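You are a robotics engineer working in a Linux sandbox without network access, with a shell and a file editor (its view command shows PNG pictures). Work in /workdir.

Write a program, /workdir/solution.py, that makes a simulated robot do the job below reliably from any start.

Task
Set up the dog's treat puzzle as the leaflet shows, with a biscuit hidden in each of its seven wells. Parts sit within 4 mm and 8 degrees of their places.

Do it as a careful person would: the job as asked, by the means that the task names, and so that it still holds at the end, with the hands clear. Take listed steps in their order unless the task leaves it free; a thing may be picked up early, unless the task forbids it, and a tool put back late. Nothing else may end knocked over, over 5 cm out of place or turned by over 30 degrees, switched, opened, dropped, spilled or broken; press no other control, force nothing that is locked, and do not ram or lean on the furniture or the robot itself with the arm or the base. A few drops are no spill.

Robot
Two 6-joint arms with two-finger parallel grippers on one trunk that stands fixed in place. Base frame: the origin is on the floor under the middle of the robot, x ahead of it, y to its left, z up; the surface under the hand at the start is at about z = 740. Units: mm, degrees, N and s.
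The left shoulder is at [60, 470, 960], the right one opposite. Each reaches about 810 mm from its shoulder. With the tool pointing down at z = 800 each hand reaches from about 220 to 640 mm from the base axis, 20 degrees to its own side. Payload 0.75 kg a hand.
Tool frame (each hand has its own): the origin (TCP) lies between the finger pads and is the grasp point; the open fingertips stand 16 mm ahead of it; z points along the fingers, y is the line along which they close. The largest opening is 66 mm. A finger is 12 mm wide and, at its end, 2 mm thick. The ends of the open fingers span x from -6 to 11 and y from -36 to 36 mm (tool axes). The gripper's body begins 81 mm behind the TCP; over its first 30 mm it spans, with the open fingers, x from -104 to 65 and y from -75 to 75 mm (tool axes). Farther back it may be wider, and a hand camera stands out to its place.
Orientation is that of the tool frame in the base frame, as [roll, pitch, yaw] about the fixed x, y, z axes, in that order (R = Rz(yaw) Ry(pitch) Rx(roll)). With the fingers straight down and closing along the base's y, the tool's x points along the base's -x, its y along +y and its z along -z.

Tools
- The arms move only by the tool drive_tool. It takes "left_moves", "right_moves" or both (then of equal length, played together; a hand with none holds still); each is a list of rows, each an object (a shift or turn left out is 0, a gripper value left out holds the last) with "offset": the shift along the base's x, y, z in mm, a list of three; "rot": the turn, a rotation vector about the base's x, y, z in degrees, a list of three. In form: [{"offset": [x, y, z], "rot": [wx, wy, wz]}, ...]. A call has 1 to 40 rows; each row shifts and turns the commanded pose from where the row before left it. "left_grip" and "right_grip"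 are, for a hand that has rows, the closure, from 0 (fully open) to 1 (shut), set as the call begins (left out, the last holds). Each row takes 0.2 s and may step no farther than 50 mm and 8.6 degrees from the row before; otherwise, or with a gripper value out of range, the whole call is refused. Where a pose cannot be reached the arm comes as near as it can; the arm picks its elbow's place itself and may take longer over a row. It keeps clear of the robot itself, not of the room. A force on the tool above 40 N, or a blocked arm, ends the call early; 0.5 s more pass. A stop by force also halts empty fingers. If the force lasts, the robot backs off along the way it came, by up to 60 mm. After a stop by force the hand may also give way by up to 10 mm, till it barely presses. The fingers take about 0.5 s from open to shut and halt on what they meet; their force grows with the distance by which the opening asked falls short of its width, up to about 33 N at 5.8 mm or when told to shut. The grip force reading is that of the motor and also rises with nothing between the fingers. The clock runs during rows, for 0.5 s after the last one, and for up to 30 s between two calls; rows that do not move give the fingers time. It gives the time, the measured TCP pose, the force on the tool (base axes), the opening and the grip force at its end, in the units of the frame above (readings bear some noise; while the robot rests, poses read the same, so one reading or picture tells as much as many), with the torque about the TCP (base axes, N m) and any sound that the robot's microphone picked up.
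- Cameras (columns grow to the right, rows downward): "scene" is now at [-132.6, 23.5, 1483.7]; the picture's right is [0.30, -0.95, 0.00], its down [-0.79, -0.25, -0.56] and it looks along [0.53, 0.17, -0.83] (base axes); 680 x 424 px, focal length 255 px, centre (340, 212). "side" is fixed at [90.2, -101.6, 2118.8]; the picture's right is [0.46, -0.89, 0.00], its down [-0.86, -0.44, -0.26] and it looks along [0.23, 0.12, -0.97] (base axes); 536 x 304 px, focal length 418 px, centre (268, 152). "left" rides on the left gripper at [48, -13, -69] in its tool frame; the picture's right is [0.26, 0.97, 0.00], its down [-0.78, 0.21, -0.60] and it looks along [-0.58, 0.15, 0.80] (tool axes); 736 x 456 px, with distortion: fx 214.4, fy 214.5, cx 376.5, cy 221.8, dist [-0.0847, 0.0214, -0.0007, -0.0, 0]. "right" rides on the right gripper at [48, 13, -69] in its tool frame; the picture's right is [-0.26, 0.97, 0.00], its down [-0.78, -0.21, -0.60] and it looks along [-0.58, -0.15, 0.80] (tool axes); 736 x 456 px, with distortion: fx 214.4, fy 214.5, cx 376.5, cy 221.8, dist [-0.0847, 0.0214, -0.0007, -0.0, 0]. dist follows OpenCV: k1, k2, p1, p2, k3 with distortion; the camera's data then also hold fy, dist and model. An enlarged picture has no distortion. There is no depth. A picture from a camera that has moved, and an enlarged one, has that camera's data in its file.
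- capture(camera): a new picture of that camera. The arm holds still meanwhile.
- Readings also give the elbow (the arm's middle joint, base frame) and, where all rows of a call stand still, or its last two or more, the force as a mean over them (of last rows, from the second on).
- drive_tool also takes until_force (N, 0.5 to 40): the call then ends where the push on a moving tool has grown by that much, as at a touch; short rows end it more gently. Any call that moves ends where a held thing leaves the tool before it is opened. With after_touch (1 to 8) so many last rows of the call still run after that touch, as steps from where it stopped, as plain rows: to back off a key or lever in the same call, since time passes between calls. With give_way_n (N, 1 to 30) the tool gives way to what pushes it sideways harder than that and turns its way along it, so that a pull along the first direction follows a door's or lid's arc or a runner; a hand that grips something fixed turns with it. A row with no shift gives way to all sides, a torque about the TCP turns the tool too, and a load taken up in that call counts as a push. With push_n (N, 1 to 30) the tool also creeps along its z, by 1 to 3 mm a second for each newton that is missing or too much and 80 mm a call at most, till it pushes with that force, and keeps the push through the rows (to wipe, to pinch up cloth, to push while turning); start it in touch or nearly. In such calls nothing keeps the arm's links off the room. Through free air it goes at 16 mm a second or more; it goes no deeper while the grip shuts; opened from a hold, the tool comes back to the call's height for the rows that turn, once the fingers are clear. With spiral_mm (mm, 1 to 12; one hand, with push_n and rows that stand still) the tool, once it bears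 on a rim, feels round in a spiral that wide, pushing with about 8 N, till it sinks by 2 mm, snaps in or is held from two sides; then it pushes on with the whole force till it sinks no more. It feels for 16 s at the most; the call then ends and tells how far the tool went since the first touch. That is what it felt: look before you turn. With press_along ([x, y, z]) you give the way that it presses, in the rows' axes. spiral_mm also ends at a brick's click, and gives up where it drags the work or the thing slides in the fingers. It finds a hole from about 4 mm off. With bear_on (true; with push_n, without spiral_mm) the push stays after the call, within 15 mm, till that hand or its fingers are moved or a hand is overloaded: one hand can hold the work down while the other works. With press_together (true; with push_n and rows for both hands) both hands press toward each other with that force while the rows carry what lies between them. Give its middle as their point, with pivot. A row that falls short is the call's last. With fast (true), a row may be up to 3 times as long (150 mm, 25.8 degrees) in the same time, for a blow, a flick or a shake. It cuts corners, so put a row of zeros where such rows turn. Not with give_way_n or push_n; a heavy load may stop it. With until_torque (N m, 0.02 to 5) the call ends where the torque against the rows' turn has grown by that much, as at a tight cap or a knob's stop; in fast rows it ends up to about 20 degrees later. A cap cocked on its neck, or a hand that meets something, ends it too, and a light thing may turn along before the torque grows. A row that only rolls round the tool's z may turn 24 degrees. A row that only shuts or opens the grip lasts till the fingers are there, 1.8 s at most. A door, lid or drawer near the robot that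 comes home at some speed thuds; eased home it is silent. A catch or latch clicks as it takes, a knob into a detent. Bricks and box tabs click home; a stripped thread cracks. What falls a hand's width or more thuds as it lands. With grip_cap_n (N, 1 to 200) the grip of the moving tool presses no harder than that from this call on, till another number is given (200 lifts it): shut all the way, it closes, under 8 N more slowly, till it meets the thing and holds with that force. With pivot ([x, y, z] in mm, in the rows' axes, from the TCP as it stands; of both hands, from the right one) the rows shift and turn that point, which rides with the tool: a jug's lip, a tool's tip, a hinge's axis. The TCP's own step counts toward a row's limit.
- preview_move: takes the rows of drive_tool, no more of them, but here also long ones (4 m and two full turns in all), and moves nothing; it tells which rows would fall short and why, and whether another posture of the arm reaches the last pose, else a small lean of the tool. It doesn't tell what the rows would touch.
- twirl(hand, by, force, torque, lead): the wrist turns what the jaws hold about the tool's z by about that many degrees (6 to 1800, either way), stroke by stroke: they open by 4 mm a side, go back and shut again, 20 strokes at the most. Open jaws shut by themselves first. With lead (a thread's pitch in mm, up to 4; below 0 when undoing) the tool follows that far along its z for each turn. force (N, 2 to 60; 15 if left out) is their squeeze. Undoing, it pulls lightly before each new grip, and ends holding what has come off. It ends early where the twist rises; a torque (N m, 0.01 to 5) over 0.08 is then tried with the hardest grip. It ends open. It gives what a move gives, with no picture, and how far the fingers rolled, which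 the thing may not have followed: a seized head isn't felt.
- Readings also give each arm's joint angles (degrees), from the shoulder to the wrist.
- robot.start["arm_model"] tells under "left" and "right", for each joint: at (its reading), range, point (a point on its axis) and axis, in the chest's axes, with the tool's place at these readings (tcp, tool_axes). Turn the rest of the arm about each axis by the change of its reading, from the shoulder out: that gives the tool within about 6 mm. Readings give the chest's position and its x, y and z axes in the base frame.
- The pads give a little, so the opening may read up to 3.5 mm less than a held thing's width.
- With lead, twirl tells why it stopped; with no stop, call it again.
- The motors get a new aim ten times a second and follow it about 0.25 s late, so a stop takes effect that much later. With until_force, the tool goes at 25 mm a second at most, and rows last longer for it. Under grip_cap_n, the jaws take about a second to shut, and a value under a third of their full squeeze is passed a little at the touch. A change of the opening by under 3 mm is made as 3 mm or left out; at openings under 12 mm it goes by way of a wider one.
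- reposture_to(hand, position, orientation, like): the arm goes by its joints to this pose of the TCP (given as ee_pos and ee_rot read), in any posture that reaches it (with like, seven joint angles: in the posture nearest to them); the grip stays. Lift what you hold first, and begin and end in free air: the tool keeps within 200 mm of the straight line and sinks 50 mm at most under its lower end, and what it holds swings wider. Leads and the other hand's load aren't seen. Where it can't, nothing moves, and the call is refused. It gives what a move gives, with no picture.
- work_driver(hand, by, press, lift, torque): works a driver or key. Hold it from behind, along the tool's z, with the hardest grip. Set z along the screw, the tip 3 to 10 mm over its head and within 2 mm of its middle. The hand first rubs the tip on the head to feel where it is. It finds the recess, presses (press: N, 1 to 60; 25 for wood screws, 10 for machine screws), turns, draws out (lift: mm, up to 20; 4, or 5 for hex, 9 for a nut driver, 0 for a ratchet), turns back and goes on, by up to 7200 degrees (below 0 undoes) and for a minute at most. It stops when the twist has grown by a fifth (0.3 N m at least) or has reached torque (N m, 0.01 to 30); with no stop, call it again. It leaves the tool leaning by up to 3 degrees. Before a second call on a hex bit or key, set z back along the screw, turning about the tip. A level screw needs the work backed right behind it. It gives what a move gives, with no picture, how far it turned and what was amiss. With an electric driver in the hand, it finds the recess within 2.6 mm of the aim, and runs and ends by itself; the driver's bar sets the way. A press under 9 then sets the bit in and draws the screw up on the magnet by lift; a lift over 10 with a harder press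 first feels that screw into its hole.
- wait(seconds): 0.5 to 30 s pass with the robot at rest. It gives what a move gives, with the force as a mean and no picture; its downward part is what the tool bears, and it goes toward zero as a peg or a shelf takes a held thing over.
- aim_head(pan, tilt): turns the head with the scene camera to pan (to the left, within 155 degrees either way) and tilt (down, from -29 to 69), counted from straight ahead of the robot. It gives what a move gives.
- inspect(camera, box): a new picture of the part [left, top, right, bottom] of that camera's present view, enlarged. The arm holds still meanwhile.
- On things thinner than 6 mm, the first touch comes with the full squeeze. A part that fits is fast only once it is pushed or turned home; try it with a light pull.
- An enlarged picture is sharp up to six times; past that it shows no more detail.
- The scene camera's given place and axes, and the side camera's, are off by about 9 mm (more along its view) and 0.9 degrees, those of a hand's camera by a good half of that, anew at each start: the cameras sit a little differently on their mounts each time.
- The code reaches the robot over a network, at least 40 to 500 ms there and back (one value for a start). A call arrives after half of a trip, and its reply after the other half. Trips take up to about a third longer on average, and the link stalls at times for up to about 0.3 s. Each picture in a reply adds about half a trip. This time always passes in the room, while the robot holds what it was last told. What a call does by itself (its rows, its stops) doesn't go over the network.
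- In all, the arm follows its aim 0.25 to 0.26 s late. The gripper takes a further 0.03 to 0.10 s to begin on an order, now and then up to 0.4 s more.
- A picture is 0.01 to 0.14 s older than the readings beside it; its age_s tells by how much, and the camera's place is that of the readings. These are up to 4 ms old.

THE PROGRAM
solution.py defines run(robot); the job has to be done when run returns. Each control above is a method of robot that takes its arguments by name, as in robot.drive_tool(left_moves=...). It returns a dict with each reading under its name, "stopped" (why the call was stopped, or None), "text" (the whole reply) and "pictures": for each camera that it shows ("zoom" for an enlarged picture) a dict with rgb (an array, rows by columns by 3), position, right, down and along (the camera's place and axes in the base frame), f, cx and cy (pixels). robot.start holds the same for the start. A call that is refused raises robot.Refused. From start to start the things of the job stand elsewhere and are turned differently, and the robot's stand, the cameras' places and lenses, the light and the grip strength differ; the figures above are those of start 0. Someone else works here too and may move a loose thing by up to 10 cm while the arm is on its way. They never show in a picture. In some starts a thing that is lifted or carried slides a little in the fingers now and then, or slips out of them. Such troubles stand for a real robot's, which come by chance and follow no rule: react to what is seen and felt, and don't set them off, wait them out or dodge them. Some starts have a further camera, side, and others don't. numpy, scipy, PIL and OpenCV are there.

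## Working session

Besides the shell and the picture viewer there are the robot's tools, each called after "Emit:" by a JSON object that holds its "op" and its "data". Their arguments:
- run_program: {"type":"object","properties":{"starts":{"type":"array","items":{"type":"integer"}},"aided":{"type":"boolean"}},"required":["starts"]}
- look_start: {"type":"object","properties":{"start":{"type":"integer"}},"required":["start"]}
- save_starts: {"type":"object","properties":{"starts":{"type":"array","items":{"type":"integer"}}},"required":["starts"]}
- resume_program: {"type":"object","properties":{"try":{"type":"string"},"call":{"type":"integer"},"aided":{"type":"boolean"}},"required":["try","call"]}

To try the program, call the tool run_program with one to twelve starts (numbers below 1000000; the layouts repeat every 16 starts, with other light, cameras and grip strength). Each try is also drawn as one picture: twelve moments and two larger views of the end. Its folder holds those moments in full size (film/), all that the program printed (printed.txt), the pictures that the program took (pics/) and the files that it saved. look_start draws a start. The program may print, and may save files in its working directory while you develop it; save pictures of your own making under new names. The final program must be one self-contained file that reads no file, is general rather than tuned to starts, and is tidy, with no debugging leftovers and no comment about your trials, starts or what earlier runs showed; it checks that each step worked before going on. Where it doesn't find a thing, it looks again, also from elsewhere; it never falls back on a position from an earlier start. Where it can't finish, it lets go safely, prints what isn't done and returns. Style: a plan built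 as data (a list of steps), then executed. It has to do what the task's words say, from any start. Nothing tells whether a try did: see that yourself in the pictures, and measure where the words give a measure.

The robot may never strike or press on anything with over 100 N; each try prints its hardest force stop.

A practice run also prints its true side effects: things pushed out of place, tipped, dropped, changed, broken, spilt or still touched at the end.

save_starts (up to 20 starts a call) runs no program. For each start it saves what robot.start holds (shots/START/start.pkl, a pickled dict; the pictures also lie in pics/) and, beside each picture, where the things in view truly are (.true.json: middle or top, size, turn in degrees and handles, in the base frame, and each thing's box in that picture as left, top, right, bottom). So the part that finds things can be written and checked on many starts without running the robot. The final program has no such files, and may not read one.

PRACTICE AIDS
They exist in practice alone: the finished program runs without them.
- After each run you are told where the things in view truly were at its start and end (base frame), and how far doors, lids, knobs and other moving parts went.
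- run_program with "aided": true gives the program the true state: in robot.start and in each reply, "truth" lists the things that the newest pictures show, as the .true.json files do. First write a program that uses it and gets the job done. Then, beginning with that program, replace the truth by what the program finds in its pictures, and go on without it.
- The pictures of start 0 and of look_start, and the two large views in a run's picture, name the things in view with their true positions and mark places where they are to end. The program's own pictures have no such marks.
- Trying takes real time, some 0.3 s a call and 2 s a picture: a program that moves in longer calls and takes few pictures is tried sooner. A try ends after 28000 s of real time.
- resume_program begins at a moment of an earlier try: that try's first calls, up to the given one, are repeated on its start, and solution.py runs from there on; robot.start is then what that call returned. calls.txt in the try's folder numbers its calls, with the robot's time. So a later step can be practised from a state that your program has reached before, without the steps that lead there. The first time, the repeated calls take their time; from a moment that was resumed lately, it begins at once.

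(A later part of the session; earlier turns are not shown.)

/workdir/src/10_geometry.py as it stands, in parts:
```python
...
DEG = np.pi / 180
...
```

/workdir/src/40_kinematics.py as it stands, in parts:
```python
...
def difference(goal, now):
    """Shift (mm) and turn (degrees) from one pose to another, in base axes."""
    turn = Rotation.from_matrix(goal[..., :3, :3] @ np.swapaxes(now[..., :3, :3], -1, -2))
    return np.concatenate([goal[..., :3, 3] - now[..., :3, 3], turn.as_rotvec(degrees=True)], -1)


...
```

```bash
cd /workdir && cat > dev/t2.py <<'E'
from lib import *
L=pickle.load(open('/workdir/runs/011_start14/log.pkl','rb'))
f=lambda v:' '.join(f'{x:5.2f}' for x in v)
prev=L[2]
for k in range(3,len(L),4):
    j,aim,q,qr,t,read=L[k+3]
    d=difference(read,prev[5]); az=q[0]*DEG
    rad=d[0]*np.cos(az)+d[1]*np.sin(az); tan=-d[0]*np.sin(az)+d[1]*np.cos(az)
    print(j,'daim %5.2f'%(aim-prev[1])[j],'| dq',f(q-prev[2]),'| lag',f(aim-q),'| r,t,z %5.1f %5.1f %5.1f'%(rad,tan,d[2]))
    prev=L[k+3]
E
python3 dev/t2.py
```

```text
2 daim  0.44 | dq -0.07 -0.07  1.21  0.27 -0.85 -0.21 | lag -0.06 -0.58 -0.07 -0.18 -0.06  0.22 | r,t,z  -2.8   0.0  -5.8
2 daim  0.14 | dq  0.02  0.28 -0.25 -0.25  0.47  0.15 | lag -0.08 -0.86  0.32  0.07 -0.53  0.07 | r,t,z  -1.0  -0.5  -2.0
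2 daim -2.13 | dq -0.04  0.04 -1.84  0.13 -0.10 -0.11 | lag -0.04 -0.90  0.03 -0.06 -0.43  0.18 | r,t,z   8.9  -0.1  11.0
2 daim -0.45 | dq -0.01  0.03 -0.11  0.00 -0.22 -0.01 | lag -0.03 -0.92 -0.31 -0.07 -0.21  0.19 | r,t,z   1.2  -0.1   0.6
2 daim  2.34 | dq  0.01  0.08  2.44 -0.08 -0.32 -0.04 | lag -0.03 -1.00 -0.42  0.02  0.11  0.23 | r,t,z -10.7  -0.2 -15.5
2 daim  0.32 | dq  0.06  0.04  0.18 -0.14 -0.02  0.14 | lag -0.10 -1.04 -0.28  0.16  0.13  0.09 | r,t,z  -0.9   0.3  -1.5
2 daim  0.73 | dq -0.04 -0.04  0.96  0.03 -0.12  0.24 | lag -0.06 -1.00 -0.51  0.13  0.26 -0.15 | r,t,z  -4.3  -0.3  -5.2
2 daim  0.13 | dq  0.01  0.04  0.36 -0.04 -0.20  0.13 | lag -0.07 -1.04 -0.74  0.17  0.46 -0.28 | r,t,z  -1.2   0.0  -2.4
2 daim -0.38 | dq -0.01 -0.03  0.02  0.00  0.01 -0.01 | lag -0.06 -1.01 -1.14  0.17  0.45 -0.27 | r,t,z  -0.1  -0.1   0.2
2 daim -0.38 | dq -0.01  0.05 -1.02  0.00  0.77 -0.01 | lag -0.05 -1.07 -0.50  0.16 -0.33 -0.25 | r,t,z   2.4  -0.1   4.8
2 daim -1.80 | dq -0.01 -0.01 -1.37  0.19 -0.12 -0.02 | lag -0.05 -1.06 -0.92 -0.03 -0.21 -0.23 | r,t,z   7.1   0.5   8.5
2 daim -0.32 | dq  0.01 -0.02 -0.96 -0.13  0.18  0.08 | lag -0.06 -1.04 -0.28  0.10 -0.39 -0.31 | r,t,z   4.0  -0.3   5.9
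2 daim  0.72 | dq  0.02  0.09  0.39  0.04 -0.08 -0.10 | lag -0.07 -1.13  0.05  0.07 -0.31 -0.21 | r,t,z  -1.8   0.3  -3.3
2 daim  0.14 | dq -0.04 -0.10  0.79  0.01 -0.59 -0.04 | lag -0.04 -1.03 -0.61  0.05  0.28 -0.17 | r,t,z  -1.6  -0.3  -3.1
4 daim -0.90 | dq  0.03  0.10 -0.16 -0.14 -0.34  0.11 | lag -0.07 -1.12 -0.45  0.19 -0.28 -0.28 | r,t,z   1.7  -0.1   0.3
4 daim -0.27 | dq -0.00 -0.07  0.00 -0.00 -0.13 -0.00 | lag -0.06 -1.05 -0.45  0.19 -0.42 -0.28 | r,t,z   0.6  -0.0   0.9
4 daim  1.45 | dq -0.03  0.05  0.35  0.14  0.40 -0.10 | lag -0.04 -1.10 -0.79  0.05  0.62 -0.17 | r,t,z  -3.1   0.1  -3.1
4 daim  0.36 | dq  0.03 -0.01  0.05 -0.01  0.36  0.03 | lag -0.06 -1.10 -0.84  0.06  0.62 -0.20 | r,t,z  -1.4   0.3  -0.6
4 daim  0.52 | dq -0.02 -0.01 -0.08  0.01  0.89 -0.02 | lag -0.05 -1.08 -0.76  0.04  0.25 -0.18 | r,t,z  -2.6  -0.2  -0.3
4 daim  0.27 | dq -0.00 -0.02  0.08  0.00 -0.06 -0.00 | lag -0.04 -1.06 -0.84  0.04  0.58 -0.17 | r,t,z  -0.1  -0.0  -0.2
4 daim -0.97 | dq  0.02  0.02 -0.17 -0.09 -0.04 -0.02 | lag -0.06 -1.08 -0.67  0.13 -0.35 -0.15 | r,t,z   0.9  -0.1   0.9
4 daim -0.13 | dq -0.00  0.06 -0.35 -0.00 -0.01 -0.00 | lag -0.06 -1.14 -0.32  0.14 -0.47 -0.15 | r,t,z   1.6  -0.0   1.5
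4 daim  0.21 | dq -0.00  0.05 -0.11  0.00  0.07 -0.00 | lag -0.06 -1.19 -0.20  0.13 -0.33 -0.14 | r,t,z   0.2  -0.0   0.1
4 daim  0.18 | dq  0.02  0.03 -0.02 -0.01 -0.11  0.03 | lag -0.08 -1.22 -0.18  0.14 -0.04 -0.17 | r,t,z   0.4   0.2  -0.1
4 daim -0.74 | dq -0.00 -0.07  0.44 -0.00 -0.87 -0.00 | lag -0.08 -1.15 -0.62  0.15  0.09 -0.17 | r,t,z   0.9  -0.1  -1.0
4 daim -0.34 | dq -0.03 -0.03 -0.18  0.01  0.01 -0.03 | lag -0.05 -1.12 -0.44  0.14 -0.27 -0.14 | r,t,z   0.9  -0.3   1.4
4 daim  0.04 | dq -0.03  0.02 -0.01  0.09 -0.11  0.02 | lag -0.02 -1.14 -0.43  0.05 -0.12 -0.16 | r,t,z   0.4  -0.0   0.0
4 daim  0.18 | dq -0.01  0.04 -0.01  0.00  0.07 -0.01 | lag -0.02 -1.17 -0.42  0.04 -0.02 -0.15 | r,t,z  -0.3  -0.0  -0.4
1 daim -0.81 | dq -0.01 -0.04  0.04  0.25  0.00 -0.15 | lag -0.00 -1.94 -0.46 -0.21 -0.02  0.00 | r,t,z  -0.1   0.6   0.2
1 daim -0.43 | dq -0.02 -0.08  0.04  0.05 -0.16 -0.14 | lag  0.02 -2.30 -0.49 -0.25  0.14  0.15 | r,t,z   0.5  -0.1   0.8
1 daim  1.97 | dq -0.04  0.47  0.03 -0.07  0.10 -0.09 | lag  0.06 -0.80 -0.53 -0.18  0.04  0.24 | r,t,z  -1.5  -0.6  -5.4
1 daim  0.56 | dq -0.02  0.25 -0.06  0.13 -0.20 -0.10 | lag  0.08 -0.49 -0.47 -0.31  0.24  0.34 | r,t,z   0.3   0.1  -2.2
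1 daim -3.00 | dq -0.06 -1.16  0.86  0.02 -0.40 -0.07 | lag  0.14 -2.33 -1.33 -0.34  0.64  0.41 | r,t,z  -0.2  -0.6   7.7
1 daim -0.66 | dq  0.00 -0.59 -0.10 -0.12  0.20  0.08 | lag  0.14 -2.40 -1.23 -0.21  0.45  0.34 | r,t,z   1.1  -0.3   6.8
1 daim -0.29 | dq -0.03 -0.14 -0.45  0.01  0.38 -0.04 | lag  0.17 -2.55 -0.78 -0.23  0.06  0.37 | r,t,z   1.1  -0.3   3.8
1 daim -0.24 | dq  0.04 -0.06 -0.16 -0.14  0.22  0.11 | lag  0.13 -2.73 -0.62 -0.09 -0.16  0.26 | r,t,z   0.1   0.0   1.4
1 daim  0.74 | dq  0.02 -0.13  0.18 -0.01 -0.45  0.03 | lag  0.11 -1.86 -0.80 -0.08  0.30  0.23 | r,t,z   0.9   0.2   0.8
1 daim  0.47 | dq -0.04  0.00 -0.11  0.14  0.31 -0.11 | lag  0.15 -1.39 -0.69 -0.22 -0.01  0.34 | r,t,z  -0.5  -0.0   0.3
1 daim  1.93 | dq  0.04  0.98 -0.10 -0.22 -0.18  0.07 | lag  0.10 -0.45 -0.60  0.00  0.17  0.27 | r,t,z  -1.0  -0.2  -9.8
1 daim  0.24 | dq  0.05  0.33  0.04 -0.02  0.04  0.06 | lag  0.06 -0.53 -0.63  0.02  0.14  0.22 | r,t,z  -1.0   0.5  -3.8
1 daim -2.27 | dq  0.08 -0.07 -0.10 -0.07  0.27  0.21 | lag -0.02 -2.74 -0.53  0.09 -0.14  0.01 | r,t,z  -0.3   0.7   1.1
1 daim -0.26 | dq -0.01 -0.10 -0.24  0.13  0.14 -0.08 | lag -0.01 -2.90 -0.29 -0.03 -0.28  0.09 | r,t,z   0.9   0.2   2.4
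0 daim  0.10 | dq  0.04 -0.15 -0.01 -0.02 -0.04  0.05 | lag  0.05 -2.75 -0.28 -0.02 -0.23  0.04 | r,t,z   0.5   0.4   1.7
0 daim  0.14 | dq  0.14 -0.11 -0.00 -0.05  0.01  0.16 | lag  0.05 -2.64 -0.28  0.03 -0.25 -0.11 | r,t,z   0.2   1.3   1.2
0 daim -0.59 | dq -0.36 -0.10  0.11  0.06 -0.11 -0.19 | lag -0.19 -2.54 -0.39 -0.03 -0.14  0.07 | r,t,z   0.1  -3.7   0.5
0 daim -0.10 | dq -0.11 -0.06  0.01  0.00  0.05 -0.01 | lag -0.18 -2.49 -0.40 -0.03 -0.18  0.08 | r,t,z  -0.1  -1.2   0.5
0 daim -0.02 | dq -0.05 -0.07 -0.10  0.02  0.07 -0.06 | lag -0.14 -2.42 -0.30 -0.05 -0.25  0.14 | r,t,z   0.4  -0.5   1.3
0 daim -0.17 | dq -0.21 -0.05 -0.01 -0.03 -0.05  0.10 | lag -0.10 -2.37 -0.29 -0.02 -0.21  0.04 | r,t,z   0.3  -2.4   0.6
0 daim  0.57 | dq  0.21 -0.13  0.25  0.04 -0.32 -0.11 | lag  0.27 -2.24 -0.54 -0.05  0.11  0.15 | r,t,z   0.2   2.3   0.2
0 daim  0.11 | dq  0.16 -0.08 -0.04 -0.02  0.02  0.07 | lag  0.23 -2.16 -0.50 -0.03  0.09  0.08 | r,t,z   0.3   1.6   1.1
0 daim -0.13 | dq  0.00 -0.06  0.10 -0.00 -0.04  0.00 | lag  0.09 -2.10 -0.60 -0.03  0.13  0.08 | r,t,z  -0.2   0.0   0.1
0 daim -0.18 | dq -0.05 -0.03 -0.02  0.10 -0.05 -0.29 | lag -0.04 -2.07 -0.58 -0.13  0.18  0.37 | r,t,z   0.3  -0.2   0.5
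0 daim  0.81 | dq  0.62 -0.08 -0.06  0.12  0.04  0.23 | lag  0.15 -1.99 -0.52 -0.24  0.14  0.14 | r,t,z   0.3   7.0   1.2
0 daim  0.15 | dq  0.16 -0.17  0.22 -0.02 -0.16  0.06 | lag  0.14 -1.83 -0.74 -0.22  0.30  0.07 | r,t,z  -0.2   1.6   0.6
0 daim -0.69 | dq -0.26  0.08 -0.16 -0.10  0.18  0.00 | lag -0.29 -1.91 -0.57 -0.12  0.12  0.07 | r,t,z   0.0  -3.1  -0.1
0 daim -0.15 | dq -0.26 -0.02 -0.04  0.02  0.06 -0.07 | lag -0.18 -1.89 -0.53 -0.15  0.06  0.14 | r,t,z   0.0  -2.7   0.4
3 daim -0.17 | dq -0.03 -0.06 -0.01  0.01 -0.04 -0.04 | lag -0.15 -1.83 -0.53 -0.33  0.09  0.18 | r,t,z   0.3  -0.3   0.7
3 daim -0.24 | dq -0.07 -0.05 -0.03  0.03  0.08 -0.09 | lag -0.08 -1.79 -0.49 -0.60  0.01  0.26 | r,t,z  -0.0  -0.7   0.6
3 daim  1.27 | dq -0.02 -0.04 -0.24  0.49  0.07  0.27 | lag -0.05 -1.75 -0.26  0.18 -0.05 -0.00 | r,t,z   0.9   1.2   1.8
3 daim  0.24 | dq  0.03  0.04 -0.09  0.51  0.04 -0.07 | lag -0.09 -1.79 -0.17 -0.09 -0.10  0.07 | r,t,z   0.2   1.8   0.1
3 daim -0.25 | dq -0.02 -0.03  0.16  0.01 -0.13 -0.03 | lag -0.07 -1.76 -0.33 -0.34  0.03  0.09 | r,t,z  -0.3  -0.2  -0.5
3 daim -0.08 | dq -0.06 -0.07  0.12  0.02 -0.05 -0.07 | lag -0.01 -1.68 -0.45 -0.45  0.08  0.16 | r,t,z  -0.3  -0.5   0.1
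3 daim -0.04 | dq  0.02  0.03 -0.38 -0.53  0.35  0.13 | lag -0.03 -1.71 -0.08  0.04 -0.27  0.03 | r,t,z   0.5  -1.3   1.6
3 daim -0.29 | dq  0.01 -0.08  0.13 -0.00 -0.15  0.01 | lag -0.04 -1.64 -0.20 -0.25 -0.12  0.02 | r,t,z   0.1   0.1   0.2
3 daim -1.14 | dq  0.02 -0.03  0.21 -1.34 -0.28  0.21 | lag -0.05 -1.61 -0.41 -0.05  0.15 -0.19 | r,t,z  -0.0  -3.7  -0.7
3 daim -0.28 | dq  0.01  0.00  0.06 -0.49 -0.06  0.00 | lag -0.06 -1.61 -0.47  0.16  0.22 -0.20 | r,t,z  -0.1  -1.3  -0.3
3 daim  1.62 | dq -0.04  0.03 -0.24  1.87  0.41 -0.34 | lag -0.03 -1.64 -0.23 -0.09 -0.19  0.15 | r,t,z  -0.3   5.0   0.7
3 daim  0.13 | dq -0.01 -0.07  0.05  0.00 -0.09 -0.01 | lag -0.01 -1.57 -0.29  0.04 -0.11  0.16 | r,t,z   0.2  -0.1   0.5
3 daim -0.17 | dq -0.01 -0.01 -0.02  0.05  0.03 -0.13 | lag -0.00 -1.56 -0.27 -0.18 -0.13  0.29 | r,t,z   0.0   0.0   0.2
3 daim -0.14 | dq -0.01 -0.00 -0.02  0.01  0.02 -0.02 | lag  0.01 -1.56 -0.25 -0.32 -0.15  0.31 | r,t,z   0.0  -0.1   0.1
```

```bash
cd /workdir && awk '/STEP 12 /,/STEP 13 /' runs/009_start14/dev.txt | grep -v 'board off' | cut -c1-150 | head -40; awk '/STEP 17 /,/END/' runs/009_start14/dev.txt | cut -c1-170 | sed -n 10,24p; ls runs/009_start14/pics | tail -22 | tr '\n' ' '
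```

```text
[325] STEP 12 Step(action='slide', kind='yellow', place=(25.8, -43.0)) t 662 cpu 80 real 745
[326]   follow left [ 260.  520. 1020.] -> [ 5.6 -0.4  2.7 -0.  -1.   0.1] q [ 12. -28. 124.   2.  83.  13.]
[327]   follow right [404.2 -66.7 821.6] -> [-0.1  1.3 -0.7  0.1 -0.1 -0.1] q [49. 42. 73. -1. 63. 41.]
[329]   move right [ 0.9 -1.2 -6.3 -0.1  0.   0.3] -> [ 0.2 -1.4 -1.  -0.3  0.2  0.3] F [-1.8 -1.5  0.9]
[330]   move right [-0.2  1.4  1.   0.3 -0.2 -0.3] -> [-0.2 -1.5 -2.4 -0.4  0.3 -0.1] F [-4.3 -5.8  2. ]
[331]   move right [ 0.2  1.5  2.4  0.4 -0.3  0.1] -> [ 0.6  0.5 -1.8 -0.  -0.   0.1] F [-5.8 -7.9  0.5]
[332]   move right [ -0.5  -0.5 -15.2   0.    0.   -0.1] -> [ 0.3  1.3  1.4 -0.7  0.5  0.1] F [-6.6 -9.   0.2]
[333]   follow right [403.8 -13.9 797.6] -> [ 1.4 -1.2  0.2 -0.2  0.2  0. ] q [53. 53. 56. -1. 70. 43.]
[334]   move right [-1.4  8.2 -0.2  0.2 -0.2 -0. ] -> [ 0.1 -0.3  0.8  0.5 -0.4  0.1] F [ -6.8 -10.8   1.1]
[335]   move right [ 0.8 -4.6 -0.8 -0.5  0.4 -0.1] -> [ 0.7  1.5  1.2 -0.4  0.3  0. ] F [ -9.3 -10.2   0.7]
[336]   follow right [405.4 -10.3 833.8] -> [ 1.3  1.8  2.3  0.6 -0.  -0.2] q [53. 51. 51. -1. 76. 43.]
[337]   track yellow 0.95 at [ 24.1 -42.9  29.2] lean 0.9 yaw -0.1 true [ 24.  -44.   27.5] tilt 0 yaw 0
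[338]   follow right [404.4 -10.1 821.6] -> [ 1.9  0.5  0.9 -0.2  0.   0. ] q [53. 52. 52. -1. 74. 44.]
[340]   move right [-1.7 -0.5 -7.9  0.3 -0.   0.1] -> [-0.5  0.1 -0.8 -0.1 -0.1  0.1] F [3.8 4.7 0.9]
[341]   move right [  0.5  -0.  -16.2   0.1   0.1  -0.1] -> [-0.6  0.2  2.5 -0.2 -0.  -0. ] F [-2.6 -4.6  2.5]
[342]   move right [ 1.5 -6.8 -2.5  0.2  0.   0. ] -> [-1.3 -1.  -3.8 -1.3  0.7 -0.1] F [2.6 5.1 0.9]
[343]   move right [ 0.4  5.9  3.8  1.3 -0.7  0.1] -> [-1.4 -0.6  0.5 -0.9  0.5  0. ] F [-4.4 -4.8  1. ]
[344]   follow right [403.2 -12.3 833. ] -> [-0.2 -0.1 -1.3  0.2 -0.1 -0. ] q [53. 51. 53. -1. 75. 43.]
[345]   track yellow 0.91 at [ 27.8 -43.   28.4] lean 1.0 yaw -0.5 true [ 28.  -44.   27.5] tilt 0 yaw -1
[346]   follow right [404.5 -13.8 821.6] -> [-0.5 -0.6 -0.4  0.   0.  -0.1] q [53. 51. 55. -1. 72. 44.]
[348]   move right [ 0.6  0.7 -6.2 -0.  -0.   0.6] -> [-0.2 -0.9  0.6  0.1  0.1 -0.2] F [-2.8 -2.6  2.9]
[349]   move right [  0.2   0.9 -17.6  -0.1  -0.1   0.2] -> [ 1.6  0.8  2.2  0.4 -0.3  0.3] F [2.7 3.7 3.1]
[350]   move right [-2.5  6.1 -2.2 -0.4  0.3 -0.3] -> [ 0.6 -3.8 -3.2  0.5 -0.3  0.4] F [ -7.8 -11.    1.4]
[351]   move right [ 0.3 -1.1  3.2 -0.5  0.3 -0.4] -> [ 1.9 -1.9 -0.8 -0.1  0.1 -0. ] F [-8.  -8.9 -0.2]
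[352]   follow right [406.6 -13.6 832.1] -> [ 0.6 -0.1 -0.8 -0.5  0.1 -0. ] q [53. 51. 53. -1. 75. 43.]
[353]   track yellow 0.89 at [ 27.5 -43.   28.7] lean 0.6 yaw -0.9 true [ 28.  -44.   27.5] tilt 0 yaw -1
[354]   follow right [404.5 -13.5 821.6] -> [-1.3 -0.4 -2.4  0.   0.2  0.1] q [53. 51. 55. -1. 72. 44.]
[356]   move right [ 1.6  0.4 -4.4 -0.  -0.2  0.8] -> [-1.2  0.3  0.2  0.   0.1  0.1] F [0.6 2.  2.1]
[357]   move right [  1.2  -0.3 -17.2  -0.   -0.1  -0.1] -> [ 0.  -0.9 -3.5 -0.4  0.5  0.1] F [-3.8 -5.5  1.2]
[358]   move right [-0.9  7.7  3.5  0.4 -0.5 -0.1] -> [ 1.2 -1.  -0.9  0.3 -0.   0.3] F [ -7.8 -12.    1.9]
[359]   move right [-0.3 -4.   0.9 -0.3  0.  -0.3] -> [ 0.3  0.3  0.5 -0.4  0.4 -0.4] F [-3.3 -4.8  1. ]
[360]   follow right [405.1 -11.4 833.3] -> [-0.5 -0.8  2.2  0.1 -0.   0.2] q [53. 51. 53. -1. 75. 43.]
[361]   track yellow 0.94 at [ 25.1 -43.   29.8] lean 0.7 yaw -0.4 true [ 25.  -43.   27.5] tilt 0 yaw -1
[361] STEP 13 Step(action='put', kind='bone', place=(80.3, -43.0)) t 736 cpu 87 real 813
[490]   move left [-3.3  2.3 -4.   0.8  0.8  0.1] -> [-0.4 -0.2 -0.1 -0.1  0.3 -0.1] F [-4.6  5.2  0.8]
[491]   move left [  0.5   0.3 -24.9   0.1  -0.3   0.1] -> [-1.6  1.  -2.1  1.   1.5  0. ] F [-10.8   8.7   2.9]
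[492]   move left [ 1.6 -1.   2.1 -1.  -1.5 -0. ] -> [ 0.6 -0.9  1.3  0.7  1.3  0. ] F [-12.2  10.2   2.1]
[493]   gap 0 -> 39.6 force 8.4 moved [ 0.3 -0.6 -0.1]
[493] TOOK ('left', 30, np.int64(330), np.float64(5.9), False)
[494]   follow left [304.6 -63.2 797.6] -> [-4.1  0.2  1.9  0.3  0.6 -0.2] q [-72.  43.  80.  29.  33. -50.]
[495]   board NOT SEEN
[495]   track green 0.75 at [  78.2 -143.5   16.9] lean 1.5 yaw 79.5 true [  76.  -145.    18.5] tilt 1
[496]   move left [  5.5  -2.  -12.8   1.4   0.3   0.2] -> [-2.2  2.8 -2.3 -0.3 -0.4 -2. ] F [-2.6  7.4  2.3]
[497]   move left [ 2.2 -2.8 -1.7  0.3  0.4  2. ] -> [-0.1  2.7 -1.1 -0.3 -0.6 -1.5] F [-3.3  8.4  3.9]
[498]   gap 47 -> 47.5 force 0.0 moved [-0.6  1.  -2.1]
[499]   follow left [305.3 -61.2 823.5] -> [-2.2 -0.5  2.4 -0.6  0.7  0. ] q [-71.  40.  79.  24.  36. -43.]
[499] TAKE green 0.82 at [  76.7 -137.9   -1.1] lean 0.6 yaw 78.1 right tilt 5 cost 0.1 final True
[500]   follow left [ 260.  520. 1020.] -> [ 4.9  1.4  2.9  0.4 -0.3 -0. ] q [ 12. -28. 123.   3.  83.  13.]
[501]   follow right [309.1 -61.4 820.5] -> [ 0.  -1.3 -4.3 -0.2 -0.  -0.3] q [57. 32. 92.  1. 53. -0.]
525_right.json 525_right.png 532_right.json 532_right.png 535_right.json 535_right.png 538_left.json 538_left.png 540_left.json 540_left.png 548_left.json 548_left.png 556_right.json 556_right.png 558_right.json 558_right.png 564_right.json 564_right.png 569_right.json 569_right.png 572_right.json 572_right.png 
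```

```bash
cd /workdir && grep -n "capture" runs/009_start14/calls.txt | tail -12 && python3 -c "
import cv2,numpy as np
ims=[cv2.imread(f'runs/009_start14/pics/{n}.png') for n in ('548_left','564_right')]
cv2.imwrite('pics/m1.png',np.hstack([cv2.resize(i,(552,342)) for i in ims]))"
```

```text
468:468 963.2 s capture
473:473 975.5 s capture
479:479 985.2 s capture
482:482 990.4 s capture
485:485 1007.1 s capture
487:487 1010.7 s capture
495:495 1029.1 s capture
502:502 1052.5 s capture
504:504 1056.0 s capture
510:510 1069.2 s capture
515:515 1077.1 s capture
518:518 1082.5 s capture
```

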